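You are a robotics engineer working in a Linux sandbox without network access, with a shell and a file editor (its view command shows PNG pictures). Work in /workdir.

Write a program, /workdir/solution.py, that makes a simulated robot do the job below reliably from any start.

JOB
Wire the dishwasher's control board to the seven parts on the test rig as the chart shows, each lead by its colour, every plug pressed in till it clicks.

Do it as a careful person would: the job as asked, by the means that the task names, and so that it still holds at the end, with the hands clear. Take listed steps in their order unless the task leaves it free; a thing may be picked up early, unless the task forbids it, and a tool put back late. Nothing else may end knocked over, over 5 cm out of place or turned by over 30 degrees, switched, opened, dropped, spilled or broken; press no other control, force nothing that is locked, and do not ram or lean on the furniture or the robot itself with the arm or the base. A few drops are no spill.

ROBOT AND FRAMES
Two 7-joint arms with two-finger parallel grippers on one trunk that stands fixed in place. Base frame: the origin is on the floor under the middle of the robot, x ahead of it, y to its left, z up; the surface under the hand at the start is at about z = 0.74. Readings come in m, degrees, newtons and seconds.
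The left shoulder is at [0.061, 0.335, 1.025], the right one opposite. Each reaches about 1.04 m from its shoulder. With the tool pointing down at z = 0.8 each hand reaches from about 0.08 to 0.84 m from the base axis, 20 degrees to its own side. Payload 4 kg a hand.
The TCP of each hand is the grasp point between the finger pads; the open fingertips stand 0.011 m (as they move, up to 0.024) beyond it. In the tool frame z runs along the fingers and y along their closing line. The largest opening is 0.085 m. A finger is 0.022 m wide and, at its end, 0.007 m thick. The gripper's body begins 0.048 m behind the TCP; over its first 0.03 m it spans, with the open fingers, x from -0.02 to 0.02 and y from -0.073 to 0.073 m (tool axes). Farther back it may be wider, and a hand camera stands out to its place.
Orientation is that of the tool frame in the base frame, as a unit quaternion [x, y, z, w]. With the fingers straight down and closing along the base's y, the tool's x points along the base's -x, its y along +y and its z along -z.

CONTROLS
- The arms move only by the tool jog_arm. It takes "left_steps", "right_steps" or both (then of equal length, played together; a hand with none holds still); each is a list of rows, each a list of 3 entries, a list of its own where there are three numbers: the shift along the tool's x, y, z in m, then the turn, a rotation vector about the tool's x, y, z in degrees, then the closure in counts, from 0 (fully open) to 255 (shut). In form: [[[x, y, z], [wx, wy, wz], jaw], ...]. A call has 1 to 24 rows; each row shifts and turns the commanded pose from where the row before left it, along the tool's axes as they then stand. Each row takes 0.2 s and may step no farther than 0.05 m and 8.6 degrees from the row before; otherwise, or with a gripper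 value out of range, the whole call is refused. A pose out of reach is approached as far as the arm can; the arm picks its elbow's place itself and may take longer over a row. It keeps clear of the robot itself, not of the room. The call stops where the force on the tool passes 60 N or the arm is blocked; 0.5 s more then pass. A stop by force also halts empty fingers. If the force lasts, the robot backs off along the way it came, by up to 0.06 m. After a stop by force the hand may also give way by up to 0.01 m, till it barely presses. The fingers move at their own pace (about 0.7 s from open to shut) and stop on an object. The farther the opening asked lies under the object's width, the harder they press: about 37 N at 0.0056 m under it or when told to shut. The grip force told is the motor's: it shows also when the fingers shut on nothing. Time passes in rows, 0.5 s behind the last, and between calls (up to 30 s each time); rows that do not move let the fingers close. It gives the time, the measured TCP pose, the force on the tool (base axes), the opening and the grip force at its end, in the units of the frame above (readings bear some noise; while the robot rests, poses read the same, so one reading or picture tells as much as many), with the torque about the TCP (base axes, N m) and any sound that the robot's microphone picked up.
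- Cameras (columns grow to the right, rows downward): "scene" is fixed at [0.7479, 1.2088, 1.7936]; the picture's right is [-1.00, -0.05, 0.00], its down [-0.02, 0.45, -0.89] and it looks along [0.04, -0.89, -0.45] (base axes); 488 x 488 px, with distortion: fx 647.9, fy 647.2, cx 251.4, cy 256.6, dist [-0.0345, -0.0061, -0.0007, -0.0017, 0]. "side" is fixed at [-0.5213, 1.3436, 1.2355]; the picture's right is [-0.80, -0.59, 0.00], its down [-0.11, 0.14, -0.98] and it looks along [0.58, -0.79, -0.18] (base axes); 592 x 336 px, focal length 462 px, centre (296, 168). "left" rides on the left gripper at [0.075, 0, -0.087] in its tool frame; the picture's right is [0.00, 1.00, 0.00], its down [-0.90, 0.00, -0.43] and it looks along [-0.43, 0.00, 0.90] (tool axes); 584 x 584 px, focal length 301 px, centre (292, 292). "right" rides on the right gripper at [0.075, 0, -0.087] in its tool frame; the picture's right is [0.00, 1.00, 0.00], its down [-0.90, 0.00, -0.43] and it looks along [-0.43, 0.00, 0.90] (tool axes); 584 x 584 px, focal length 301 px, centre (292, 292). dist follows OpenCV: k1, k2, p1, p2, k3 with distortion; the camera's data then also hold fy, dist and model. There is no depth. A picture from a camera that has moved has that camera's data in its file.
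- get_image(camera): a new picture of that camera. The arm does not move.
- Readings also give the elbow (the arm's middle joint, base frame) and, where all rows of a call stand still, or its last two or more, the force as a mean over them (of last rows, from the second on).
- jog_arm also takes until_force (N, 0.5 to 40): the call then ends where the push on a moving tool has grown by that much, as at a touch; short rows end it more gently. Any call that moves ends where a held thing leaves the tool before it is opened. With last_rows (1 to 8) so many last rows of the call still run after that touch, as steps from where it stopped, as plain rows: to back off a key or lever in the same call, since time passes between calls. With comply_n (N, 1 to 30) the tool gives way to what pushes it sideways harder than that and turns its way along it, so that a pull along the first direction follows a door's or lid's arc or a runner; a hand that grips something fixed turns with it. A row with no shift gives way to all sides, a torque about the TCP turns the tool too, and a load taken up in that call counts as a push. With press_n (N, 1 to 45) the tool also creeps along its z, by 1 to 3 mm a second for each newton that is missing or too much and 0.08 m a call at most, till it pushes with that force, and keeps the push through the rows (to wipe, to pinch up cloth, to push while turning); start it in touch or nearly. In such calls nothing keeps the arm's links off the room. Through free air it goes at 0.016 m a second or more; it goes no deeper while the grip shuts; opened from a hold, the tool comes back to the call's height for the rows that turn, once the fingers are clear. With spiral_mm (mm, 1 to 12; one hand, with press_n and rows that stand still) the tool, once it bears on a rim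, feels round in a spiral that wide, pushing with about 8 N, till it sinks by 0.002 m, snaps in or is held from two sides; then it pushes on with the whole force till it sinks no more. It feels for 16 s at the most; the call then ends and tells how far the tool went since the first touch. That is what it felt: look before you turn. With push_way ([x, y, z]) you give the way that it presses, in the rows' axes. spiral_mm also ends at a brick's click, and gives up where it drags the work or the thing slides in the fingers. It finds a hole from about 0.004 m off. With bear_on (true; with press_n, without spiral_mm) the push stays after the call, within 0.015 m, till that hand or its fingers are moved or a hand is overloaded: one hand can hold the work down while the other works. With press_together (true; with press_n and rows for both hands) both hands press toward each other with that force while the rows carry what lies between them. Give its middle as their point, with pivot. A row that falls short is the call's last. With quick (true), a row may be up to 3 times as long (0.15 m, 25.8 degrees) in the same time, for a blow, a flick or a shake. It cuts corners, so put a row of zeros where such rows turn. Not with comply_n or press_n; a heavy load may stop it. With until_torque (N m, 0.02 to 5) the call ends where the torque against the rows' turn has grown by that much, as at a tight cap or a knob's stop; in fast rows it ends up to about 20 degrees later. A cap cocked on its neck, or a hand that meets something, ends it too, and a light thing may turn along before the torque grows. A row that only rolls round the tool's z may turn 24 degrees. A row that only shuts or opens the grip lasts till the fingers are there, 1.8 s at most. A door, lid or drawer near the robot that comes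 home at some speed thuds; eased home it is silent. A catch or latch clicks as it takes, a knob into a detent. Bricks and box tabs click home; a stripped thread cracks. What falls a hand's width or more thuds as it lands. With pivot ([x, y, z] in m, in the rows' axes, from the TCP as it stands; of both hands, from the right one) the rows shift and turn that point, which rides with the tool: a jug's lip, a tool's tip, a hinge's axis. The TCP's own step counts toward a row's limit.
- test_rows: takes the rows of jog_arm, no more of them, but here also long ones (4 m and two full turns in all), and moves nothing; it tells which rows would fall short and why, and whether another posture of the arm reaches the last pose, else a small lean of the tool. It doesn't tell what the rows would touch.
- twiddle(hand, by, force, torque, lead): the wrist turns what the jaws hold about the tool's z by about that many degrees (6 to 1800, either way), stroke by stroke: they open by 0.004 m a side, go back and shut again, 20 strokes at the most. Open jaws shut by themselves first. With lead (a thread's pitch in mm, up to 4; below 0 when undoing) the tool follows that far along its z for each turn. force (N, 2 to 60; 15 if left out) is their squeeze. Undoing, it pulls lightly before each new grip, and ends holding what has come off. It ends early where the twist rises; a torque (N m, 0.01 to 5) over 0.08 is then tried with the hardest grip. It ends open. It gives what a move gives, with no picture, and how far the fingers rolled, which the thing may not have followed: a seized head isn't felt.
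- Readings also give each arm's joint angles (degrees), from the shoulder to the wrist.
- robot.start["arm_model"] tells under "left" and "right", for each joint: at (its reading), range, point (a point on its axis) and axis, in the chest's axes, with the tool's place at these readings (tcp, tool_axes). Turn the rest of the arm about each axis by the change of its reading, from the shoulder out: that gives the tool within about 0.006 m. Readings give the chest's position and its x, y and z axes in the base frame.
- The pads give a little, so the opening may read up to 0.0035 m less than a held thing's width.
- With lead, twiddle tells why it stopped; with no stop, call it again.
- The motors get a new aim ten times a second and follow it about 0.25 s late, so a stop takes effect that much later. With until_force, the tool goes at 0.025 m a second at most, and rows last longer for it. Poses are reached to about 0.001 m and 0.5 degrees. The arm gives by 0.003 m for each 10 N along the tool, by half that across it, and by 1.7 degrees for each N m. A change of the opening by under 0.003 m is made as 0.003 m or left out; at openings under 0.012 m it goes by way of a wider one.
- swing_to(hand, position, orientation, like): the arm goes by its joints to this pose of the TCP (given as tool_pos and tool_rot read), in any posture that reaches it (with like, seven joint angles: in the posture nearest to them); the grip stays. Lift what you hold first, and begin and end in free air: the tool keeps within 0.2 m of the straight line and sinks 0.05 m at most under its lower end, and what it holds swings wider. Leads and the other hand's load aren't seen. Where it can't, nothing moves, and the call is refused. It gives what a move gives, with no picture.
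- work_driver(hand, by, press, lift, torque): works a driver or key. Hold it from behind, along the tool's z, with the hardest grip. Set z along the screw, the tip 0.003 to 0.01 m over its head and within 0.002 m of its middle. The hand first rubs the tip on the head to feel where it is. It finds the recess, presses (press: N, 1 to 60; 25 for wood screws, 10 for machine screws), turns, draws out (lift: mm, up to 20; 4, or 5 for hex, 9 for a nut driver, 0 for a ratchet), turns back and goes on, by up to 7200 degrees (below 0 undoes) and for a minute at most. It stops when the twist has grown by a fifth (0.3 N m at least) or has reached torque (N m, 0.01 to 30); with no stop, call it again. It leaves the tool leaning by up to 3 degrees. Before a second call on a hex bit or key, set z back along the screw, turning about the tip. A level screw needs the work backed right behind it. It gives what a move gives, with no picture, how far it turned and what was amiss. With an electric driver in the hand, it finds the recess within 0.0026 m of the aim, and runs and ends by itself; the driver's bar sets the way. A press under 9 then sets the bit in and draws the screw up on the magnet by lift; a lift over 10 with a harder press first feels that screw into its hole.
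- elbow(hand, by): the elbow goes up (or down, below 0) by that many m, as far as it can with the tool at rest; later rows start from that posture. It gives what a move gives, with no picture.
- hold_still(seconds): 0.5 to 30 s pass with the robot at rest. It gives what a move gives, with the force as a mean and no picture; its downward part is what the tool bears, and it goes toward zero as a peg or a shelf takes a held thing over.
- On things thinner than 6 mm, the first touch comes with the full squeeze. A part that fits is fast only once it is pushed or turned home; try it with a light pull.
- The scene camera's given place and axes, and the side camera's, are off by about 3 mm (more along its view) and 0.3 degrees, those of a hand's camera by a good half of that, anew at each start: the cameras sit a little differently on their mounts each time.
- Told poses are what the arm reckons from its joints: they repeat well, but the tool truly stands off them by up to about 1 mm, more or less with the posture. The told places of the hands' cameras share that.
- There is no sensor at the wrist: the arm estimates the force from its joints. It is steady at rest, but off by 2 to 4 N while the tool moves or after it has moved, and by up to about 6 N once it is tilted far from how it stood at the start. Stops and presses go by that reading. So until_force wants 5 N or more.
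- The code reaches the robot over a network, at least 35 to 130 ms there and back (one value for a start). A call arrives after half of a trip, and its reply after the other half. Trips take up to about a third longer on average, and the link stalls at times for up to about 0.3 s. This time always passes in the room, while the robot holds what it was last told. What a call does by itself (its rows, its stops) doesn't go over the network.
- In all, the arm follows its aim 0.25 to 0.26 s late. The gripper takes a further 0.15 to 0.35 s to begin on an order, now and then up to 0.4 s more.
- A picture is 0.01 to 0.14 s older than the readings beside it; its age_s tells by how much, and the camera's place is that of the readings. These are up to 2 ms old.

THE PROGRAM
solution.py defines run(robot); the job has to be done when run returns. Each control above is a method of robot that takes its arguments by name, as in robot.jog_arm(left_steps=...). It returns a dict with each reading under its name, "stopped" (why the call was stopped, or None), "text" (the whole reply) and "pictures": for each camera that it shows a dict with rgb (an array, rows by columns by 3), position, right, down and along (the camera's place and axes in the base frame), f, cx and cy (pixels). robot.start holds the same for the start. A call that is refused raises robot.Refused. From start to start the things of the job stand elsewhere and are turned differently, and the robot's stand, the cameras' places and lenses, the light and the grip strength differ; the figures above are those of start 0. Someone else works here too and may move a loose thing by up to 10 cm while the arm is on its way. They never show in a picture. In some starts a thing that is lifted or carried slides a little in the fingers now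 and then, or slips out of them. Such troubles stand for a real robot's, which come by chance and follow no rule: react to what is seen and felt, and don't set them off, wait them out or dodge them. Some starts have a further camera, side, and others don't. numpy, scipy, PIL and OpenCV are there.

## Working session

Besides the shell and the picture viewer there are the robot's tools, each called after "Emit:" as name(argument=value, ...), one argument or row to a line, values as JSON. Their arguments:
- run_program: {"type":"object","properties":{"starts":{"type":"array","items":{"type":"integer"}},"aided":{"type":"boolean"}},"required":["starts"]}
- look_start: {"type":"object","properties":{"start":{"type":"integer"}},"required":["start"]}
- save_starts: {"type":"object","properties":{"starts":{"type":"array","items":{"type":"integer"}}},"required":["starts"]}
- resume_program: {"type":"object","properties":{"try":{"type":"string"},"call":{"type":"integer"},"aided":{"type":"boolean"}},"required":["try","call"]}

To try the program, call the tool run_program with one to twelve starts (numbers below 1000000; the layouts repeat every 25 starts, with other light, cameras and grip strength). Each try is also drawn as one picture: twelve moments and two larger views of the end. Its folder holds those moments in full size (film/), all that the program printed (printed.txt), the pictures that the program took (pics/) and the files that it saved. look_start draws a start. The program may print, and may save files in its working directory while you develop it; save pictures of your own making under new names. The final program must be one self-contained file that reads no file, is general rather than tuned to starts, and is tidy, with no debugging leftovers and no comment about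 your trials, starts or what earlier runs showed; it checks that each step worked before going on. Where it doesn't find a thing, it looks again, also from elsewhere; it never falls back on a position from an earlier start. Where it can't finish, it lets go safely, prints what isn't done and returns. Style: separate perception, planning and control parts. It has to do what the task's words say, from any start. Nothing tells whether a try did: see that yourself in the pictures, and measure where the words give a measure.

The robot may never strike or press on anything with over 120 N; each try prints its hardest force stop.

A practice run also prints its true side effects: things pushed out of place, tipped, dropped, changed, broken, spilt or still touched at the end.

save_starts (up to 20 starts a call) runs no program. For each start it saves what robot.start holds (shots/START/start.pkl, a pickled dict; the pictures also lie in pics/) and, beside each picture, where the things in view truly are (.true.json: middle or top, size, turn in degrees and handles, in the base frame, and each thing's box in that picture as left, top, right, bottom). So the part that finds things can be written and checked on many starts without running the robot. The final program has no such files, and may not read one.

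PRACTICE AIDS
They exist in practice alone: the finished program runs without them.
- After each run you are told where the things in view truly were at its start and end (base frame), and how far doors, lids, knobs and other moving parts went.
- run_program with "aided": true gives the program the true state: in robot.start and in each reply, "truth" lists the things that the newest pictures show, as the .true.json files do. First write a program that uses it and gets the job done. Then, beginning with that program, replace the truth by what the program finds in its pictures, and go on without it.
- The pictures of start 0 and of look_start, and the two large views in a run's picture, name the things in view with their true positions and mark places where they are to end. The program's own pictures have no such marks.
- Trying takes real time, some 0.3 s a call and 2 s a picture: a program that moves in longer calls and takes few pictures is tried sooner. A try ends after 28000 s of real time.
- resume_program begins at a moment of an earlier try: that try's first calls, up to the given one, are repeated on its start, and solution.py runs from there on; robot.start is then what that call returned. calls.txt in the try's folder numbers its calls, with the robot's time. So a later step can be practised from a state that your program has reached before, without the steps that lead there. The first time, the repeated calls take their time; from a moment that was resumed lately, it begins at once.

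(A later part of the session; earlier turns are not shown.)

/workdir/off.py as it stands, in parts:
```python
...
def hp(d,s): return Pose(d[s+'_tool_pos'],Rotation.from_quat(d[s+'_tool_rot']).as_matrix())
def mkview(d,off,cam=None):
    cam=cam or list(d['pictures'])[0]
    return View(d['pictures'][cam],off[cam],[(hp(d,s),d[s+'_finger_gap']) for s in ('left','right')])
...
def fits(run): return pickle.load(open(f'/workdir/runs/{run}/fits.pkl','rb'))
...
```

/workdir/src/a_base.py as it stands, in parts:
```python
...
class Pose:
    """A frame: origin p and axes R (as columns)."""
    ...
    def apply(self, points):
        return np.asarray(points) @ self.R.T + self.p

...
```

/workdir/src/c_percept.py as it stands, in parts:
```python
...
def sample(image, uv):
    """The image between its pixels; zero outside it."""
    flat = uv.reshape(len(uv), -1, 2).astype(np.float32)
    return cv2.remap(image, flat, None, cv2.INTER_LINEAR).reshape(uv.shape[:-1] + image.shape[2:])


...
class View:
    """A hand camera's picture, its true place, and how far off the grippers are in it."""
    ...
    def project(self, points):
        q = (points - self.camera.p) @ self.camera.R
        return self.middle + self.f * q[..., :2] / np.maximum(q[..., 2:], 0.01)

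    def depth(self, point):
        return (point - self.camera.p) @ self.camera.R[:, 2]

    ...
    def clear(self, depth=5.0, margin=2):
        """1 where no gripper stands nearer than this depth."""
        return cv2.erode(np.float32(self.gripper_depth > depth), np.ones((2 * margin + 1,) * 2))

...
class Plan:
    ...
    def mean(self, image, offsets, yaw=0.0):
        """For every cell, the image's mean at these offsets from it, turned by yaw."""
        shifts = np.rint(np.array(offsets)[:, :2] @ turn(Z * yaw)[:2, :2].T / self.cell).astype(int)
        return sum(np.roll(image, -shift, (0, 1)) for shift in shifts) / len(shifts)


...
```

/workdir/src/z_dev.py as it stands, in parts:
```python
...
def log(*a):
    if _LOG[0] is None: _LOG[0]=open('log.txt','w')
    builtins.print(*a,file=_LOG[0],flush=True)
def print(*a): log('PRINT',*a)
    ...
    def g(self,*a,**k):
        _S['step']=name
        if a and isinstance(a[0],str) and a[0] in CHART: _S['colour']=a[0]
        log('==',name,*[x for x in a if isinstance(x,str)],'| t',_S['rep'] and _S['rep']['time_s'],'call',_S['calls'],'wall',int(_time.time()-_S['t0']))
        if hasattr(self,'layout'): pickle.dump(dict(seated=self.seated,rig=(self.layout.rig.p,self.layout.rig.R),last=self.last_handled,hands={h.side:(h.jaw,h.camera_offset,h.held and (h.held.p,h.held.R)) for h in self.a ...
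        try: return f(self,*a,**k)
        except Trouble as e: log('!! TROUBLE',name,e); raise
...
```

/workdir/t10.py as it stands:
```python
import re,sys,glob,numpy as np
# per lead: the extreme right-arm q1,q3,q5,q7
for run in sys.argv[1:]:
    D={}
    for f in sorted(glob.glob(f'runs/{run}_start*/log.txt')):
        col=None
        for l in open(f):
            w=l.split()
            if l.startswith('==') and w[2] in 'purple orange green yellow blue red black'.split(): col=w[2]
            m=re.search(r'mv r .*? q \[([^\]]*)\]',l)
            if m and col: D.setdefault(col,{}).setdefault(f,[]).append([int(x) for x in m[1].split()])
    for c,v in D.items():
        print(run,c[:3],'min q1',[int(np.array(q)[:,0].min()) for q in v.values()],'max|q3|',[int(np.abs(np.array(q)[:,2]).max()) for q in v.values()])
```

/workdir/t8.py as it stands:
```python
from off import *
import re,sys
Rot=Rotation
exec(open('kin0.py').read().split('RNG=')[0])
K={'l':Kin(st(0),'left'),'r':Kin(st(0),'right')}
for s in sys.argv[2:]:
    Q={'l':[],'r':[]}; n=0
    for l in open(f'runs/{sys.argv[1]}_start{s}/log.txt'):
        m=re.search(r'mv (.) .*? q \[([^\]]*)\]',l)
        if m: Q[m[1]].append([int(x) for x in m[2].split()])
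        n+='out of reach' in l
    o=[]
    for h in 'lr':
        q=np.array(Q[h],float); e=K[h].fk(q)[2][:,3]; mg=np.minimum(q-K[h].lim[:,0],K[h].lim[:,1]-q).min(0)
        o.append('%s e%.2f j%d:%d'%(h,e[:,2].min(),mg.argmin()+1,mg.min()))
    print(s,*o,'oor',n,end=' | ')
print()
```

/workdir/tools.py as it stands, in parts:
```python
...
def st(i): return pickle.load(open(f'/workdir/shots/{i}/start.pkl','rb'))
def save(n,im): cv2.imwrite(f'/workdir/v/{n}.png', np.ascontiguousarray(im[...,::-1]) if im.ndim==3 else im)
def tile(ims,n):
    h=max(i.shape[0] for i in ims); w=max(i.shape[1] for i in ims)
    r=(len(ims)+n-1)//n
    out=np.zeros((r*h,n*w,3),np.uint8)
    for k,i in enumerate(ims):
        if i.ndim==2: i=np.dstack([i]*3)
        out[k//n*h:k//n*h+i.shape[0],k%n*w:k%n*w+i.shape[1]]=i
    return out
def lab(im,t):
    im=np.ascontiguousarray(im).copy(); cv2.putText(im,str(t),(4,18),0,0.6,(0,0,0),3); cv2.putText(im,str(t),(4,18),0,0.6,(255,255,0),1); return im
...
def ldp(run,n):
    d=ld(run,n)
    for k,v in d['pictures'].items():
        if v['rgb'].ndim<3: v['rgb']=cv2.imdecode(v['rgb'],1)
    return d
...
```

```bash
cd /workdir; for s in 83 84 85 86 87 88 89 90; do echo -n "$s: $(grep -c 'heard: snap' runs/025_start$s/log.txt) "; done; echo; python3 sm.py 025 1500 83 84 85 86 87 88 89 90; python3 t10.py 025 | tail -3; python3 t8.py 025 83 84 85 86 87 88 89 90
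```

```text
83: 14 84: 14 85: 10 86: 14 87: 14 88: 10 89: 14 90: 14 
83  pur:PGCITI. ora:PGCITI. gre:PGCITI. yel:PGCITI.w blu:PGCITI. red:PGCITI. bla:PGCITI. 

84  pur:PGCITI. ora:PGCITI. gre:PGCITI~.w yel:PGCITI. blu:PGCITI. red:PGCITI. bla:PGCITI. 

85  pur:PGC[44 free purple plug was not seen]rCL[57 free purple plug was not seen]rCL[70 free purple plug was not seen]rCL[83 free purple plug was not seen]rCL[96 free purple plug was not seen]rCL[109 free purple plug was not seen]rCL[122 free purple plug was not seen]Dr. ora:PGCI~TI. gre:PGCITI. yel:PGC[318 free yellow plug was not seen]rCL[331 free yellow plug was not seen]rCL[344 free yellow plug was not seen]rCL[357 free yellow plug was not seen]rCL[370 free yellow plug was not seen]rCL[383 free yellow plug was not seen]rCL[396 free yellow plug was not seen]Dr. blu:PGCITI. red:PGCITI. bla:PGCI~TI.w[631 Not done: purple lead is not plugged i][631 Not done: yellow lead is not plugged i] 

86  pur:PGCITI. ora:PGCITI. gre:PGCITI.w yel:PGCITI. blu:PGCITI. red:PGCITI. bla:PGCITI. 

87  pur:PGCITI@. ora:PGCITI. gre:PGCITI.w yel:PGCI~TI. blu:PGCITI. red:PGCITI. bla:PGCITI~. 

88  pur:PGC[45 free purple plug was not seen]rCL[58 free purple plug was not seen]rCL[71 free purple plug was not seen]rCL[84 free purple plug was not seen]rCL[97 free purple plug was not seen]rCL[110 free purple plug was not seen]rCL[123 free purple plug was not seen]Dr. ora:PGCI@TI. gre:PGCITI. yel:PG[310 left missed plug]rGC[339 free yellow plug was not seen]rCL[352 free yellow plug was not seen]rCL[365 free yellow plug was not seen]rCL[378 free yellow plug was not seen]rCL[391 free yellow plug was not seen]rCL[404 free yellow plug was not seen]Dr. blu:PGCITI. red:PGCITI. bla:PGCITI.[632 Not done: purple lead is not plugged i][632 Not done: yellow lead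 is not plugged i] 

89  pur:PGCITI. ora:PGCITI. gre:PGCITI. yel:PGCITI.w blu:PGCITI. red:PGCITI. bla:PGCITI. 

90  pur:PGCITI. ora:PGCITI.w gre:PGCITI. yel:PGCITI.w blu:PGCITI. red:PGCITI. bla:PGCIT[508 right missed plug]rTI. 

025 blu min q1 [-41, -48, -55, -46, -43, -56, -42, -43] max|q3| [37, 40, 44, 39, 33, 49, 34, 32]
025 red min q1 [-49, -51, -43, -37, -38, -51, -38, -39] max|q3| [44, 53, 44, 24, 33, 53, 29, 25]
025 bla min q1 [-63, -65, -55, -50, -58, -59, -57, -53] max|q3| [54, 63, 53, 41, 50, 54, 45, 45]
83 l e1.05 j6:14 r e1.12 j4:11 oor 0 | 84 l e1.04 j6:14 r e1.12 j4:9 oor 0 | 85 l e1.05 j6:13 r e1.13 j6:10 oor 0 | 86 l e1.05 j6:13 r e1.12 j4:11 oor 0 | 87 l e1.02 j6:13 r e1.12 j5:13 oor 0 | 88 l e1.05 j6:13 r e1.13 j6:6 oor 0 | 89 l e1.01 j6:12 r e1.12 j6:11 oor 0 | 90 l e1.00 j6:13 r e1.12 j6:10 oor 0 | 
```

```bash
cd /workdir; for s in 85 88; do awk '/== pick purple/{p=1} p{print; n++} n>47{exit}' runs/025_start$s/log.txt | grep -E '^==|pic|fit|heard|mv r' | sed -E 's/q \[[^]]*\]//' | cut -c1-170; echo; done; python3 - <<'E'
from off import *
for s in (85,88):
    for n in range(5,14):
        d=ldp(f'025_start{s}','p%03d'%n)
        print(s,n,d['step'],[(t['name'][:3]+t['name'][-4:],t['centre']) for t in d['truth'] or [] if t['name'][:3] in('pur','yel')])
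E
```

```text
== pick purple | t 24.8 call 9 wall 21
   fit [2] 0.87 [758.  -94.2 750.5] d [ 0.   2.  -1.2] [-4. -0.  0.]  vs truth [ 1.6 -1.   0.5] tilt 90 yaw -85.0
   fit [2] 0.84 [719.6 -95.8 750.5] d [0.  1.6 0.4] [-2. -0. -0.]  vs truth [ 1.4 -0.6  0.5] tilt 90 yaw -96.0
   mv r 165  [ 609.4 -427.7  959. ]  f [-1. -0.  2.] gap 0.0299  t 26.8 c 10 
   mv r 165  [682.6 -96.5 962.4]  f [-1.  0.  0.] gap 0.0299  t 30.1 c 11 
   mv r 165  [718.8 -82.6 830.8]  f [-1.  1.  1.] gap 0.0299  t 31.6 c 12 
   pic 5 r  
   fit [5] 0.96 [757.7 -92.6 750.5] d [-0.   1.7 -4.8] [-3.  0.  0.]  vs truth [1.3 0.6 0.5] tilt 90 yaw -85.0
   fit [5] 0.95 [719.8 -94.7 750.5] d [0.  1.8 1.3] [-3. -0. -0.]  vs truth [1.4 0.5 0.5] tilt 90 yaw -96.0
   mv r 165  [719.9 -80.4 795.9]  f [-0.  1.  2.] gap 0.0299  t 33.0 c 14 
   mv r 165 {'until_force': 12} [719.  -81.2 773.3]  f [-1.  0.  6.] gap 0.0304  t 34.6 c 15 
   mv r 165 {'until_force': 12} [720.2 -81.4 773.2]  f [-1.  0.  7.] gap 0.0304  t 35.4 c 16 
   mv r 165 {'until_force': 12} [719.2 -81.3 773. ]  f [-1.  1. 10.] gap 0.0304  t 36.3 c 17 
   mv r 255  [719.9 -81.  771.4]  f [ 1. -1.  9.] gap 0.0167  t 37.5 c 18 
   mv r 255  [717.8 -81.1 796.3]  f [-2.  0.  1.] gap 0.0167  t 38.7 c 19 
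== regrip purple | t 38.7 call 19 wall 38
   mv r 255  [699.5 -88.4 900.5]  f [ 0. -1.  0.] gap 0.0167  t 39.9 c 20 
   mv r 255  [ 717.8  -80.5 1110.1]  f [-2.  1.  1.] gap 0.0172  t 42.2 c 21 
   mv r 255  [ 595.8 -129.4 1121.6]  f [-1.  2.  2.] gap 0.0172  t 45.0 c 22 
   pic 6 l  inhand r [-1.1 -0.7  0.4] 
   pic 7 r  inhand r [-1.1 -0.7  0.4] 
   fit [6, 7] 0.20 [ 608.9 -128.2 1099.7] d [-1.  -0.5  0.3] [ 0. -3.  0.]  vs truth [ 0.5 -0.2 -0.1] tilt 28 yaw -179.0
   mv r 165  [ 595.9 -128.8 1122.1]  f [-3.  2.  2.] gap 0.0297  t 54.7 c 30 
   mv r 165  [ 602.1 -128.5 1127.9]  f [-2.  2.  2.] gap 0.0297  t 56.5 c 31 
   mv r 165  [ 606.8 -127.4 1132.9]  f [-1.  1.  2.] gap 0.0297  t 57.7 c 32 
   mv r 165  [ 612.4 -128.6 1131.2]  f [-1.  2.  0.] gap 0.0297  t 58.9 c 33 
   mv r 255  [ 612.4 -128.9 1130.7]  f [-2.  1.  2.] gap 0.0172  t 60.1 c 34 
== catch purple | t 62.8 call 36 wall 84
   mv r 255  [ 596.1 -128.3 1153.5]  f [-1.  1.  2.] gap 0.0167  t 64.4 c 37 
   pic 8 l  inhand r [-1.8 -0.1 -0.2] 
   pic 9 l  inhand r [-1.7 -0.1 -0.2] 
   fit [8, 9] -0.00 [ 650.9 -146.7  890.1] d [-0.8 -0.8  0.4] [ 1. -1. -1.] rv [ 6. 40.  5.] vs truth [ -4.5 -17.1   9.6] tilt 5 yaw -3.0
   pic 10 l  inhand r [-1.8 -0.1 -0.1] 
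   pic 11 l  inhand r [-1.8 -0.1 -0.1] 
   fit [10, 11] -0.02 [ 661.1 -124.7  879.1] d [-0.1 -0.2 -0. ] [ 2.  0. -1.] rv [ 15. -19.  14.] vs truth [2.  3.2 0.6] tilt 5 yaw -3.0

== pick purple | t 24.7 call 9 wall 20
   fit [2] 0.80 [721.3 -70.3 750.4] d [-0.   1.5  0.9] [-1. -0.  0.]  vs truth [0.5 1.8 0.4] tilt 90 yaw -107.0
   fit [2] 0.78 [759.2 -76.3 750.4] d [-0.   1.  -1.1] [-2. -0.  0.]  vs truth [1.1 1.8 0.4] tilt 90 yaw -97.0
   mv r 165  [ 578.3 -428.4  959.7]  f [-0.  1. -1.] gap 0.03  t 27.5 c 10 
   mv r 165  [684.7 -73.5 960.8]  f [-0.  1.  0.] gap 0.03  t 30.6 c 11 
   mv r 165  [721.4 -57.6 832.3]  f [-0.  1.  2.] gap 0.03  t 32.0 c 12 
   pic 5 r  
   fit [5] 0.81 [758.  -77.4 750.4] d [-0.   1.3 -4.1] [-2.  0. -0.]  vs truth [-0.1  0.7  0.4] tilt 90 yaw -97.0
   fit [5] 0.85 [720.3 -72.  750.4] d [ 0.  -0.3 -3.2] [-1.  0. -0.]  vs truth [-0.5  0.1  0.4] tilt 90 yaw -107.0
   mv r 165  [720.8 -59.7 795.2]  f [1. 0. 1.] gap 0.03  t 33.4 c 14 
   mv r 165 {'until_force': 12} [722.7 -59.2 774.1]  f [0. 0. 4.] gap 0.03  t 35.0 c 15 
   mv r 165 {'until_force': 12} [722.5 -59.1 774.3]  f [ 1. -0.  8.] gap 0.03  t 35.8 c 16 
   mv r 165 {'until_force': 12} [722.5 -59.2 774.1]  f [ 2. -0. 11.] gap 0.03  t 36.6 c 17 
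   mv r 255  [722.1 -59.2 773.3]  f [ 1. -1. 11.] gap 0.0172  t 38.0 c 18 
   mv r 255  [720.3 -58.7 795.9]  f [-0.  0.  1.] gap 0.0172  t 39.3 c 19 
== regrip purple | t 39.3 call 19 wall 37
   mv r 255  [702.1 -66.4 899.1]  f [ 0. -0. -0.] gap 0.0172  t 40.5 c 20 
   mv r 255  [ 719.9  -58.2 1110.7]  f [ 0.  1. -0.] gap 0.0172  t 42.7 c 21 
   mv r 255  [ 594.5 -127.7 1123.1]  f [ 0.  2. -1.] gap 0.0172  t 45.3 c 22 
   pic 6 l  inhand r [-0.7  0.9 -0.2] 
   pic 7 r  inhand r [-0.7  0.9 -0.2] 
   fit [6, 7] 0.15 [ 610.6 -127.3 1099.9] d [ 0.5 -0.8 -0.1] [-0.  0. -0.]  vs truth [ 0.9  1.7 -0.7] tilt 27 yaw -178.0
   mv r 165  [ 595.3 -128.2 1122.4]  f [ 0.  2. -1.] gap 0.03  t 53.2 c 30 
   mv r 165  [ 602.6 -127.2 1127.8]  f [-0.  2. -1.] gap 0.03  t 55.0 c 31 
   mv r 165  [ 607.1 -127.5 1131.8]  f [ 1.  1. -0.] gap 0.03  t 56.2 c 32 
   mv r 165  [ 611.3 -127.  1132.9]  f [-1. -0.  1.] gap 0.03  t 57.4 c 33 
   mv r 165  [ 612.4 -127.8 1130.7]  f [-1.  0.  2.] gap 0.03  t 58.2 c 34 
   mv r 255  [ 612.4 -127.9 1130.7]  f [-1. -0.  2.] gap 0.0172  t 59.6 c 35 
== catch purple | t 62.0 call 37 wall 74
   mv r 255  [ 596.4 -128.5 1153.5]  f [ 0.  1. -1.] gap 0.0172  t 63.5 c 38 
   pic 8 l  inhand r [-0.8  0.2 -0.9] 
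   pic 9 l  inhand r [-0.7  0.1 -0.6] 
   fit [8, 9] -0.05 [ 663.3 -123.4  880. ] d [ 0.1 -0.3  0.2] [ 2.  2. -2.] rv [ 19. -26.   9.] vs truth [ 2.4  8.1 -0.9] tilt 5 yaw -14.0
   pic 10 l  inhand r [-0.7  0.4 -0.8] 
   pic 11 l  inhand r [-0.7  0.3 -0.8] 
   fit [10, 11] -0.02 [ 665.6 -125.9  885. ] d [ 0.3 -0.3 -0.4] [ 1. -2.  0.] rv [ -1. -16.  10.] vs truth [6.6 8.1 5.9] tilt 5 yaw -14.0

85 5 pick [('yellead', [0.589, 0.002, 0.747]), ('yelplug', [0.575, -0.095, 0.75]), ('yelplug', [0.613, -0.093, 0.75]), ('purlead', [0.732, 0.009, 0.747]), ('purplug', [0.718, -0.088, 0.75]), ('purplug', [0.756, -0.086, 0.75])]
85 6 regrip [('yellead', [0.589, 0.002, 0.747]), ('yelplug', [0.575, -0.095, 0.75]), ('yelplug', [0.613, -0.093, 0.75]), ('purlead', [0.665, -0.112, 1.016]), ('purplug', [0.612, -0.128, 1.106]), ('purplug', [0.677, -0.128, 0.85])]
85 7 regrip [('yellead', [0.589, 0.002, 0.747]), ('yelplug', [0.575, -0.095, 0.75]), ('yelplug', [0.613, -0.093, 0.75]), ('purlead', [0.665, -0.112, 1.016]), ('purplug', [0.612, -0.128, 1.106]), ('purplug', [0.677, -0.128, 0.85])]
85 8 catch [('yellead', [0.589, 0.002, 0.747]), ('yelplug', [0.575, -0.095, 0.75]), ('yelplug', [0.613, -0.093, 0.75]), ('purlead', [0.647, -0.112, 1.052]), ('purplug', [0.608, -0.128, 1.132]), ('purplug', [0.66, -0.13, 0.886])]
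85 9 catch [('yellead', [0.589, 0.002, 0.747]), ('yelplug', [0.575, -0.095, 0.75]), ('yelplug', [0.613, -0.093, 0.75]), ('purlead', [0.647, -0.112, 1.052]), ('purplug', [0.608, -0.128, 1.132]), ('purplug', [0.66, -0.13, 0.886])]
85 10 catch [('yellead', [0.589, 0.002, 0.747]), ('yelplug', [0.575, -0.095, 0.75]), ('yelplug', [0.613, -0.093, 0.75]), ('purlead', [0.646, -0.112, 1.051]), ('purplug', [0.608, -0.128, 1.132]), ('purplug', [0.658, -0.13, 0.885])]
85 11 catch [('yellead', [0.589, 0.002, 0.747]), ('yelplug', [0.575, -0.095, 0.75]), ('yelplug', [0.613, -0.093, 0.75]), ('purlead', [0.645, -0.113, 1.051]), ('purplug', [0.608, -0.128, 1.132]), ('purplug', [0.657, -0.13, 0.885])]
85 12 lift [('yellead', [0.589, 0.002, 0.747]), ('yelplug', [0.575, -0.095, 0.75]), ('yelplug', [0.613, -0.093, 0.75]), ('purlead', [0.643, -0.113, 1.049]), ('purplug', [0.609, -0.128, 1.132]), ('purplug', [0.653, -0.131, 0.883])]
85 13 lift [('yellead', [0.589, 0.002, 0.747]), ('yelplug', [0.575, -0.095, 0.75]), ('yelplug', [0.613, -0.093, 0.75]), ('purlead', [0.643, -0.113, 1.049]), ('purplug', [0.609, -0.128, 1.132]), ('purplug', [0.653, -0.131, 0.883])]
88 5 pick [('yellead', [0.613, 0.049, 0.747]), ('yelplug', [0.58, -0.043, 0.75]), ('yelplug', [0.617, -0.049, 0.75]), ('purlead', [0.755, 0.027, 0.747]), ('purplug', [0.722, -0.065, 0.75]), ('purplug', [0.759, -0.071, 0.75])]
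88 6 regrip [('yellead', [0.613, 0.049, 0.747]), ('yelplug', [0.58, -0.043, 0.75]), ('yelplug', [0.617, -0.049, 0.75]), ('purlead', [0.669, -0.115, 1.018]), ('purplug', [0.613, -0.129, 1.107]), ('purplug', [0.678, -0.132, 0.852])]
88 7 regrip [('yellead', [0.613, 0.049, 0.747]), ('yelplug', [0.58, -0.043, 0.75]), ('yelplug', [0.617, -0.049, 0.75]), ('purlead', [0.669, -0.115, 1.018]), ('purplug', [0.613, -0.129, 1.107]), ('purplug', [0.678, -0.132, 0.852])]
88 8 catch [('yellead', [0.613, 0.049, 0.747]), ('yelplug', [0.58, -0.043, 0.75]), ('yelplug', [0.617, -0.049, 0.75]), ('purlead', [0.649, -0.116, 1.052]), ('purplug', [0.609, -0.128, 1.133]), ('purplug', [0.658, -0.134, 0.887])]
88 9 catch [('yellead', [0.613, 0.049, 0.747]), ('yelplug', [0.58, -0.043, 0.75]), ('yelplug', [0.617, -0.049, 0.75]), ('purlead', [0.649, -0.116, 1.052]), ('purplug', [0.609, -0.128, 1.133]), ('purplug', [0.658, -0.134, 0.887])]
88 10 catch [('yellead', [0.613, 0.049, 0.747]), ('yelplug', [0.58, -0.043, 0.75]), ('yelplug', [0.617, -0.049, 0.75]), ('purlead', [0.649, -0.116, 1.052]), ('purplug', [0.609, -0.128, 1.133]), ('purplug', [0.658, -0.134, 0.887])]
88 11 catch [('yellead', [0.613, 0.049, 0.747]), ('yelplug', [0.58, -0.043, 0.75]), ('yelplug', [0.617, -0.049, 0.75]), ('purlead', [0.648, -0.116, 1.052]), ('purplug', [0.609, -0.128, 1.133]), ('purplug', [0.657, -0.134, 0.886])]
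88 12 lift [('yellead', [0.613, 0.049, 0.747]), ('yelplug', [0.58, -0.043, 0.75]), ('yelplug', [0.617, -0.049, 0.75]), ('purlead', [0.647, -0.117, 1.05]), ('purplug', [0.609, -0.129, 1.132]), ('purplug', [0.653, -0.135, 0.884])]
88 13 lift [('yellead', [0.613, 0.049, 0.747]), ('yelplug', [0.58, -0.043, 0.75]), ('yelplug', [0.617, -0.049, 0.75]), ('purlead', [0.647, -0.117, 1.05]), ('purplug', [0.609, -0.129, 1.132]), ('purplug', [0.653, -0.135, 0.884])]
```

```bash
cd /workdir; python3 - <<'E'
from off import *
ims=[]
for s in (85,88,86):
    for n in (6,8):
        d=ldp(f'025_start{s}','p%03d'%n); ims.append(lab(cv2.resize(list(d['pictures'].values())[0]['rgb'],(420,420),interpolation=cv2.INTER_AREA),f'{s} {n}'))
    d=ldp(f'025_start{s}','p007'); ims.append(lab(cv2.resize(list(d['pictures'].values())[0]['rgb'],(420,420),interpolation=cv2.INTER_AREA),f'{s} 7 right'))
    print(s,{k:v*1e3 for k,v in d['off'].items()})
save('a',tile(ims,3))
E
```

```text
85 {'left': array([-0.12, -0.32, -3.27]), 'right': array([ 0.16, -0.55,  1.14])}
88 {'left': array([1.2 , 0.17, 2.08]), 'right': array([ 0.8 , -0.32, -2.94])}
86 {'left': array([0.59, 0.08, 0.57]), 'right': array([ 0.74, -0.79, -1.9 ])}
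```

View /workdir/v/a.png

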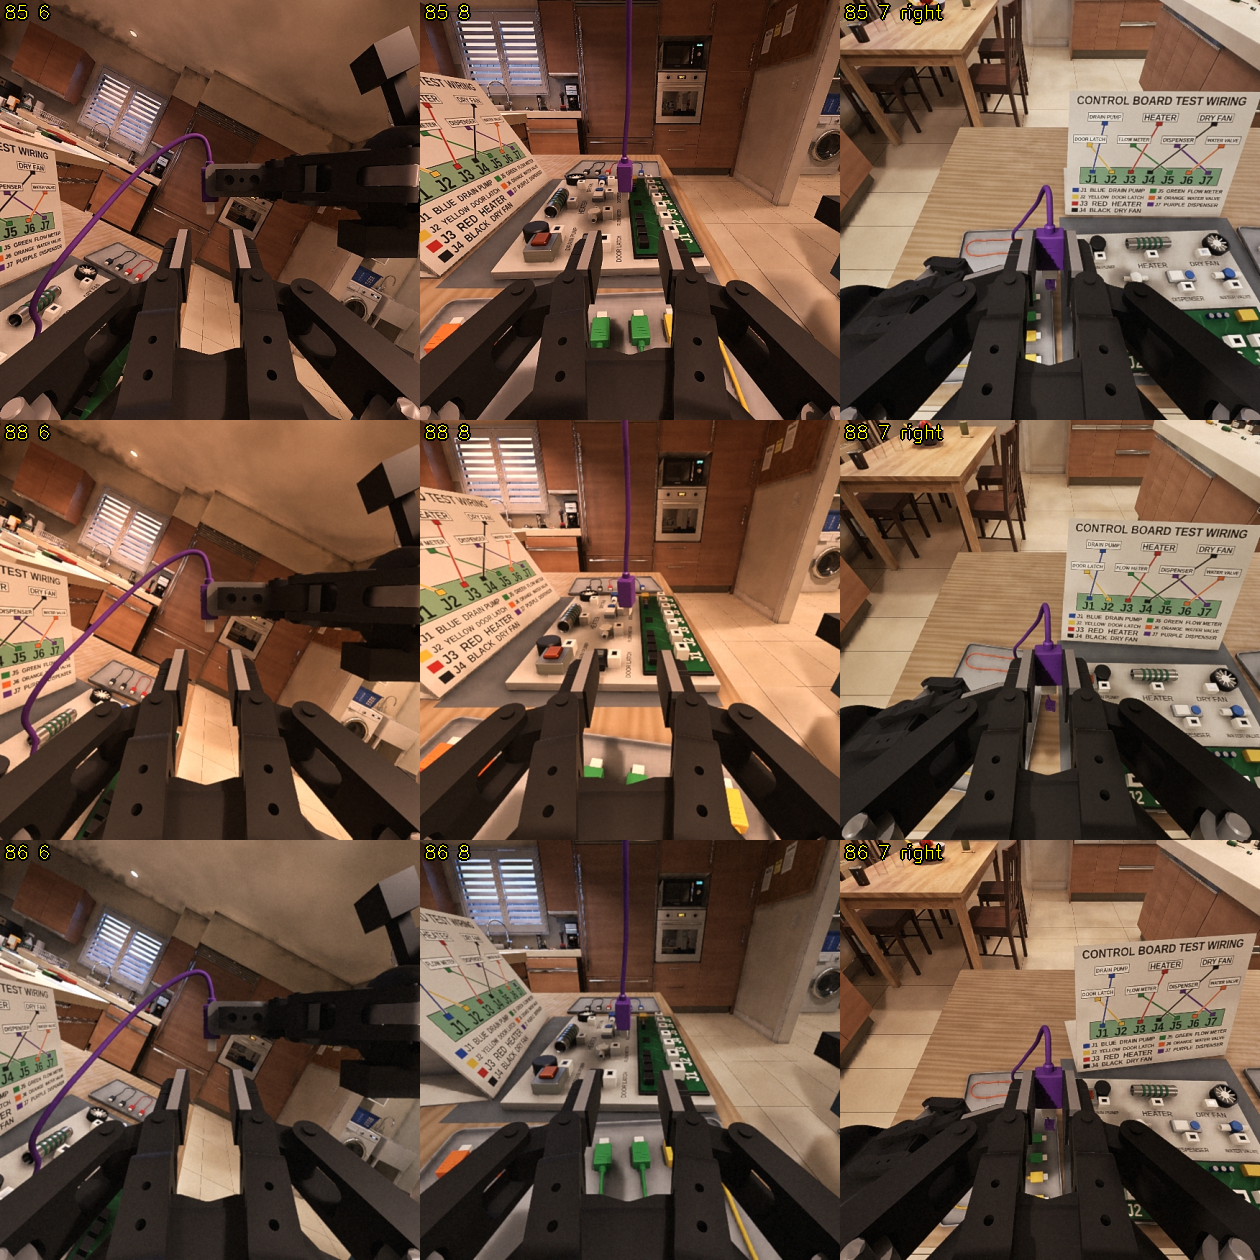

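```bash
cd /workdir; df -h . | tail -1; cat > wb0.py <<'E'
# gathers per picture: gripper colour, plug colour at the fitted pose
from off import *
import glob,os,sys
from multiprocessing import Pool
def one(run):
    out=[]
    try: F=fits(run)
    except Exception: return out
    done=set()
    for f in F:
        for n in f['views']:
            if (n,f['colour']) in done or f['step'] not in('pick','regrip','catch','take'): continue
            best=max([g for g in F if n in g['views'] and g['colour']==f['colour']],key=lambda g:g['m'])
            done.add((n,f['colour']))
            d=ldp(run,'p%03d'%n); cam=list(d['pictures'])[0]
            v=mkview(d,d['off']); P=Pose(*best['fit'])
            T=[np.array(t['centre']) for t in d['truth'] or [] if t['name']==f['colour']+' harness plug']
            c=P.apply([0,0,-.0072])
            if best['m']<.5:
                if not T: continue
                c=min(T,key=lambda t:np.linalg.norm(t-c))
            pts=c+np.array([[a,b,z] for a in(-.002,.002) for b in(-.002,.002) for z in(-.002,-.005,-.008)])@P.R.T if best['m']>=.5 else c+np.array([[a,b,z] for a in(-.001,.001) for b in(-.001,.001) for z in(.002,.004,.006)])
            uv=v.project(pts)[None]
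            if sample(v.clear(v.depth(c)-.004,1),uv).mean()<.9: continue
            own=View(d['pictures'][cam],d['off'][cam],[(hp(d,cam),d[cam+'_finger_gap'])])
            m=cv2.erode(np.uint8(own.gripper_depth<.2),np.ones((15,15)))>0
            px=v.rgb[m]
            out.append(dict(run=run,n=n,cam=cam,step=f['step'],colour=f['colour'],m=best['m'],plug=np.median(sample(v.rgb,uv)[0],0),grip=np.median(px,0),gripmean=px[(px.max(1)<.45)].mean(0),allmean=v.rgb[~m].mean(0)))
    return out
if __name__=='__main__':
    runs=[os.path.basename(p) for r in('019','020','023','024','025') for p in sorted(glob.glob(f'runs/{r}_start*'))]
    with Pool(2) as p: R=sum(p.map(one,runs),[])
    pickle.dump(R,open('wb0.pkl','wb')); print(len(runs),len(R))
E
time python3 wb0.py
```

```text
/dev/vda        252G  8.6G   73G  11% /
48 2730
real	1m34.147s
user	2m8.823s
sys	0m5.252s
```

```bash
cd /workdir; cat > wb1.py <<'E'
import pickle,numpy as np,cv2,collections
np.set_printoptions(precision=2,suppress=True,linewidth=200)
R=pickle.load(open('wb0.pkl','rb'))
def hsv(c): return cv2.cvtColor(np.float32(c).reshape(1,1,3),cv2.COLOR_RGB2HSV)[0,0]
G=collections.defaultdict(list)
for r in R: G[r['run'],r['cam']].append(r)
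def ch(c): return np.log(np.array([c[0]/c[1],c[2]/c[1]]))
rows=[]
for k,v in G.items():
    g=np.array([ch(r['gripmean']) for r in v]); a=np.array([ch(r['allmean']) for r in v])
    H={c:np.median([(hsv(r['plug'])[0]+30)%360-30 for r in v if r['colour']==c and r['step'] in('catch','pick')]) for c in 'purple orange green yellow blue red'.split()}
    rows.append((k,g.mean(0),g.std(0),a.mean(0),H))
rows.sort(key=lambda r:(r[0][1],r[1][0]-r[1][1]))
for cam in('left','right'):
    rr=[r for r in rows if r[0][1]==cam]
    for r in rr[:5]+rr[20:23]+rr[-7:]: print(r[0][0][4:].replace('start',''),cam[0],'grip',r[1],'sd',r[2],'all',r[3],{c[:2]:int(h) if h==h else 0 for c,h in r[4].items()})
E
python3 wb1.py 2>/dev/null
```

```text
61 l grip [ 0.06 -0.04] sd [0.01 0.01] all [ 0.11 -0.07] {'pu': 267, 'or': 17, 'gr': 136, 'ye': 43, 'bl': 225, 're': 1}
53 l grip [ 0.03 -0.09] sd [0.01 0.01] all [ 0.08 -0.12] {'pu': 266, 'or': 17, 'gr': 130, 'ye': 41, 'bl': 223, 're': 1}
83 l grip [ 0.03 -0.1 ] sd [0.01 0.01] all [ 0.08 -0.12] {'pu': 273, 'or': 19, 'gr': 127, 'ye': 44, 'bl': 222, 're': 3}
36 l grip [ 0.08 -0.07] sd [0.01 0.01] all [ 0.16 -0.15] {'pu': 277, 'or': 16, 'gr': 125, 'ye': 38, 'bl': 224, 're': 2}
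79 l grip [ 0.04 -0.12] sd [0.01 0.01] all [ 0.09 -0.17] {'pu': 278, 'or': 17, 'gr': 125, 'ye': 40, 'bl': 221, 're': 3}
55 l grip [ 0.14 -0.09] sd [0.01 0.01] all [ 0.16 -0.12] {'pu': 268, 'or': 16, 'gr': 132, 'ye': 41, 'bl': 225, 're': 1}
71 l grip [ 0.14 -0.09] sd [0.01 0.01] all [ 0.19 -0.16] {'pu': 280, 'or': 15, 'gr': 121, 'ye': 36, 'bl': 225, 're': 2}
78 l grip [ 0.12 -0.12] sd [0.01 0.01] all [ 0.16 -0.16] {'pu': 271, 'or': 15, 'gr': 125, 'ye': 38, 'bl': 225, 're': 1}
77 l grip [ 0.17 -0.16] sd [0.01 0.01] all [ 0.18 -0.18] {'pu': 274, 'or': 18, 'gr': 126, 'ye': 41, 'bl': 224, 're': 2}
40 l grip [ 0.18 -0.15] sd [0.01 0.01] all [ 0.19 -0.18] {'pu': 284, 'or': 17, 'gr': 121, 'ye': 37, 'bl': 224, 're': 2}
46 l grip [ 0.18 -0.16] sd [0.01 0.01] all [ 0.19 -0.2 ] {'pu': 289, 'or': 15, 'gr': 118, 'ye': 38, 'bl': 224, 're': 3}
50 l grip [ 0.17 -0.17] sd [0.01 0.01] all [ 0.21 -0.21] {'pu': 281, 'or': 15, 'gr': 119, 'ye': 36, 'bl': 224, 're': 2}
62 l grip [ 0.17 -0.21] sd [0.01 0.02] all [ 0.19 -0.22] {'pu': 277, 'or': 17, 'gr': 122, 'ye': 38, 'bl': 223, 're': 3}
85 l grip [ 0.37 -0.25] sd [0.01 0.01] all [ 0.35 -0.26] {'pu': 311, 'or': 14, 'gr': 109, 'ye': 31, 'bl': 226, 're': 3}
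88 l grip [ 0.34 -0.29] sd [0.01 0.02] all [ 0.34 -0.3 ] {'pu': 313, 'or': 14, 'gr': 105, 'ye': 31, 'bl': 225, 're': 3}
81 r grip [0.03 0.02] sd [0.02 0.04] all [ 0.13 -0.15] {'pu': 275, 'or': 19, 'gr': 125, 'ye': 44, 'bl': 226, 're': 3}
80 r grip [ 0.07 -0.02] sd [0.03 0.04] all [ 0.12 -0.15] {'pu': 281, 'or': 26, 'gr': 125, 'ye': 52, 'bl': 225, 're': 4}
53 r grip [ 0.04 -0.07] sd [0.01 0.01] all [ 0.1  -0.14] {'pu': 272, 'or': 21, 'gr': 127, 'ye': 43, 'bl': 225, 're': 2}
42 r grip [ 0.1  -0.01] sd [0.02 0.04] all [ 0.13 -0.14] {'pu': 281, 'or': 25, 'gr': 123, 'ye': 45, 'bl': 226, 're': 4}
55 r grip [ 0.08 -0.04] sd [0.01 0.02] all [ 0.14 -0.15] {'pu': 278, 'or': 20, 'gr': 125, 'ye': 45, 'bl': 226, 're': 2}
82 r grip [ 0.1 -0.1] sd [0.01 0.02] all [ 0.12 -0.16] {'pu': 278, 'or': 22, 'gr': 124, 'ye': 46, 'bl': 224, 're': 3}
71 r grip [ 0.11 -0.09] sd [0.02 0.02] all [ 0.13 -0.12] {'pu': 275, 'or': 20, 'gr': 127, 'ye': 46, 'bl': 226, 're': 1}
44 r grip [ 0.15 -0.06] sd [0.01 0.02] all [ 0.13 -0.1 ] {'pu': 278, 'or': 23, 'gr': 127, 'ye': 46, 'bl': 226, 're': 1}
63 r grip [ 0.13 -0.22] sd [0.02 0.03] all [ 0.12 -0.18] {'pu': 278, 'or': 21, 'gr': 124, 'ye': 46, 'bl': 224, 're': 3}
88 r grip [ 0.18 -0.2 ] sd [0.02 0.02] all [ 0.15 -0.19] {'pu': 285, 'or': 23, 'gr': 121, 'ye': 45, 'bl': 225, 're': 3}
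79 r grip [ 0.16 -0.23] sd [0.03 0.03] all [ 0.15 -0.21] {'pu': 284, 'or': 21, 'gr': 121, 'ye': 45, 'bl': 227, 're': 3}
60 r grip [ 0.17 -0.22] sd [0.02 0.02] all [ 0.18 -0.23] {'pu': 288, 'or': 20, 'gr': 117, 'ye': 43, 'bl': 225, 're': 4}
86 r grip [ 0.22 -0.2 ] sd [0.02 0.03] all [ 0.19 -0.2 ] {'pu': 287, 'or': 21, 'gr': 118, 'ye': 43, 'bl': 228, 're': 4}
40 r grip [ 0.26 -0.18] sd [0.01 0.02] all [ 0.22 -0.19] {'pu': 292, 'or': 21, 'gr': 116, 'ye': 44, 'bl': 227, 're': 3}
46 r grip [ 0.24 -0.22] sd [0.03 0.02] all [ 0.18 -0.19] {'pu': 291, 'or': 23, 'gr': 118, 'ye': 44, 'bl': 227, 're': 3}
```

```bash
cd /workdir; cat > wb2.py <<'E'
import pickle,numpy as np,cv2,collections
np.set_printoptions(precision=2,suppress=True,linewidth=200)
R=[r for r in pickle.load(open('wb0.pkl','rb'))]
def hsv(c): return cv2.cvtColor(np.float32(c).reshape(1,1,3),cv2.COLOR_RGB2HSV)[0,0]
def n(c): return c/c[1]
G=collections.defaultdict(list)
for r in R: G[r['run'],r['cam']].append(r)
for v in G.values():
    for r in v: r['cg']=np.exp(np.mean([np.log(n(x['gripmean'])) for x in v],0)); r['ca']=np.exp(np.mean([np.log(n(x['allmean'])) for x in v],0))
ref=np.exp(np.median([np.log(r['cg']) for r in R],0)); refa=np.exp(np.median([np.log(r['ca']) for r in R],0)); print(ref,refa)
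M={'none':lambda r:1,'pic grip':lambda r:ref/n(r['gripmean']),'cam grip':lambda r:ref/r['cg'],'cam all':lambda r:refa/r['ca'],'cam all^1.4':lambda r:(refa/r['ca'])**1.4,'pic all':lambda r:refa/n(r['allmean']),'cam grip0':lambda r:1/r['cg'],'both':lambda r:(ref/r['cg'])**.5*(refa/r['ca'])**.7}
for name,f in M.items():
    o=''
    for c in 'purple orange green yellow blue red'.split():
        h=np.array([(hsv(r['plug']*f(r))[0]+30)%360-30 for r in R if r['colour']==c and r['step'] in('catch','pick') and hsv(r['plug'])[1]>.35 and (r['m']>.5 or r['run'][-2:] in('85','88'))])
        o+=' %s %d..%d..%d sd%.1f'%(c[:2],*np.percentile(h,[1,50,99]),h.std())
    print('%-11s'%name,o)
E
python3 wb2.py
```

```text
[1.13 1.   0.89] [1.15 1.   0.85]
none         pu 262..279..312 sd9.0 or 14..18..27 sd3.0 gr 105..125..137 sd5.5 ye 31..42..55 sd4.4 bl 221..224..228 sd1.4 re 0..2..5 sd1.0
pic grip     pu 262..278..295 sd7.6 or 15..18..27 sd3.1 gr 112..125..135 sd5.1 ye 36..41..58 sd5.0 bl 222..224..228 sd1.2 re 0..2..6 sd1.3
cam grip     pu 262..279..293 sd7.2 or 15..18..27 sd3.0 gr 115..125..136 sd4.9 ye 36..41..57 sd4.5 bl 222..224..228 sd1.2 re 0..2..6 sd1.2
cam all      pu 263..279..287 sd5.7 or 15..18..26 sd2.7 gr 118..124..134 sd3.4 ye 37..42..55 sd3.6 bl 221..224..228 sd1.4 re 0..2..4 sd0.8
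cam all^1.4  pu 263..278..288 sd5.8 or 15..18..26 sd2.6 gr 117..125..134 sd3.3 ye 37..42..55 sd3.6 bl 221..224..228 sd1.5 re 0..2..4 sd0.8
pic all      pu 264..280..291 sd6.6 or 15..18..25 sd2.5 gr 117..123..134 sd4.0 ye 37..41..53 sd3.2 bl 221..224..227 sd1.1 re 0..2..6 sd1.3
cam grip0    pu 253..264..273 sd4.6 or 16..20..31 sd3.6 gr 128..136..145 sd4.3 ye 41..48..70 sd6.4 bl 223..225..226 sd0.8 re -4..1..4 sd1.8
both         pu 263..278..288 sd6.2 or 15..18..27 sd2.8 gr 118..125..135 sd3.9 ye 37..41..56 sd4.0 bl 221..224..228 sd1.3 re 0..2..5 sd1.0
```

Emit:
save_starts(
  starts=[85,88,91,92,93,94,95,96,97,98,99,200,201,202,203,204,205,206,207,208],
)

```text
shots/85: start.pkl, pics/000_scene.true.json, pics/000_right.true.json, pics/000_left.true.json, pics/000_side.true.json
shots/88: start.pkl, pics/000_scene.true.json, pics/000_right.true.json, pics/000_left.true.json, pics/000_side.true.json
shots/91: start.pkl, pics/000_scene.true.json, pics/000_right.true.json, pics/000_left.true.json, pics/000_side.true.json
shots/92: start.pkl, pics/000_scene.true.json, pics/000_right.true.json, pics/000_left.true.json, pics/000_side.true.json
shots/93: start.pkl, pics/000_scene.true.json, pics/000_right.true.json, pics/000_left.true.json, pics/000_side.true.json
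shots/94: start.pkl, pics/000_scene.true.json, pics/000_right.true.json, pics/000_left.true.json, pics/000_side.true.json
shots/95: start.pkl, pics/000_scene.true.json, pics/000_right.true.json, pics/000_left.true.json, pics/000_side.true.json
shots/96: start.pkl, pics/000_scene.true.json, pics/000_right.true.json, pics/000_left.true.json, pics/000_side.true.json
shots/97: start.pkl, pics/000_scene.true.json, pics/000_right.true.json, pics/000_left.true.json, pics/000_side.true.json
shots/98: start.pkl, pics/000_scene.true.json, pics/000_right.true.json, pics/000_left.true.json, pics/000_side.true.json
shots/99: start.pkl, pics/000_scene.true.json, pics/000_right.true.json, pics/000_left.true.json, pics/000_side.true.json
shots/200: start.pkl, pics/000_scene.true.json, pics/000_right.true.json, pics/000_left.true.json, pics/000_side.true.json
shots/201: start.pkl, pics/000_scene.true.json, pics/000_right.true.json, pics/000_left.true.json, pics/000_side.true.json
shots/202: start.pkl, pics/000_scene.true.json, pics/000_right.true.json, pics/000_left.true.json, pics/000_side.true.json
shots/203: start.pkl, pics/000_scene.true.json, pics/000_right.true.json, pics/000_left.true.json, pics/000_side.true.json
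shots/204: start.pkl, pics/000_scene.true.json, pics/000_right.true.json, pics/000_left.true.json, pics/000_side.true.json
shots/205: start.pkl, pics/000_scene.true.json, pics/000_right.true.json, pics/000_left.true.json, pics/000_side.true.json
shots/206: start.pkl, pics/000_scene.true.json, pics/000_right.true.json, pics/000_left.true.json, pics/000_side.true.json
shots/207: start.pkl, pics/000_scene.true.json, pics/000_right.true.json, pics/000_left.true.json, pics/000_side.true.json
shots/208: start.pkl, pics/000_scene.true.json, pics/000_right.true.json, pics/000_left.true.json, pics/000_side.true.json
```

```bash
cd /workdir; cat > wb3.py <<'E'
from off import *
import os
rows=[]
for s in sorted(map(int,os.listdir('shots'))):
    d=st(s)
    for cam in('left','right'):
        p=d['pictures'][cam]; v=View(p,np.zeros(3),[(hp(d,cam),d[cam+'_finger_gap'])])
        m=cv2.erode(np.uint8(v.gripper_depth<.2),np.ones((15,15)))>0; o=cv2.erode(np.uint8(v.gripper_depth>.2),np.ones((15,15)))>0
        im=p['rgb'].astype(np.float32); a=im.reshape(-1,3).mean(0); g=np.median(im[m],0)
        grey=im.mean(2); hp_=grey-cv2.GaussianBlur(grey,(0,0),1.2)
        noise=np.median(np.abs(hp_[m]))*1.48
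        gx=np.hypot(cv2.Sobel(cv2.GaussianBlur(grey,(0,0),.5),-1,1,0),cv2.Sobel(cv2.GaussianBlur(grey,(0,0),.5),-1,0,1)); g2=np.hypot(cv2.Sobel(cv2.GaussianBlur(grey,(0,0),2),-1,1,0),cv2.Sobel(cv2.GaussianBlur(grey,(0,0),2),-1,0,1))
        rows.append((s,cam=='right',np.log(a[0]/a[1]),np.log(a[2]/a[1]),im[o].mean(),g.mean(),noise,np.percentile(gx,99.7)/np.percentile(g2,99.7),(im.max(2)>250).mean(),v.saturation[o].mean()))
A=np.array(rows,float); print(len(A))
for i,nm in enumerate('r/g b/g bright grip noise sharp clipped sat'.split()):
    c=A[:,i+2]; o=np.argsort(c); f=lambda k:'%d%s:%.2f'%(A[k,0],'lr'[int(A[k,1])],c[k])
    print('%-7s'%nm,[f(k) for k in o[:4]],'med %.2f'%np.median(c),[f(k) for k in o[-4:]])
E
python3 wb3.py
```

```text
134
r/g     ['69l:0.05', '18r:0.08', '11l:0.08', '95r:0.10'] med 0.15 ['68l:0.23', '62l:0.23', '88l:0.31', '85l:0.32']
b/g     ['88l:-0.33', '62l:-0.30', '85l:-0.29', '26l:-0.27'] med -0.21 ['11r:-0.13', '91r:-0.13', '18r:-0.13', '52r:-0.13']
bright  ['4r:96.16', '66l:98.94', '68r:99.94', '21r:100.73'] med 128.24 ['24l:172.57', '57l:174.11', '11l:182.63', '23l:184.90']
grip    ['68r:8.33', '4r:10.00', '21r:10.33', '66l:10.67'] med 15.67 ['57l:25.67', '72l:26.33', '24l:27.33', '23l:28.00']
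noise   ['25l:0.61', '65l:0.67', '99l:0.68', '0l:0.68'] med 1.13 ['95l:2.23', '1l:2.33', '26r:2.38', '15r:2.50']
sharp   ['22l:1.69', '92r:1.71', '25l:1.76', '67l:1.80'] med 2.33 ['21r:3.04', '64r:3.05', '203r:3.09', '4r:3.27']
clipped ['3l:0.00', '3r:0.00', '5l:0.00', '4l:0.00'] med 0.00 ['11l:0.21', '57l:0.22', '88l:0.23', '23l:0.43']
sat     ['11l:0.21', '18r:0.22', '52r:0.23', '91r:0.23'] med 0.31 ['68l:0.38', '62l:0.42', '88l:0.48', '85l:0.48']
```

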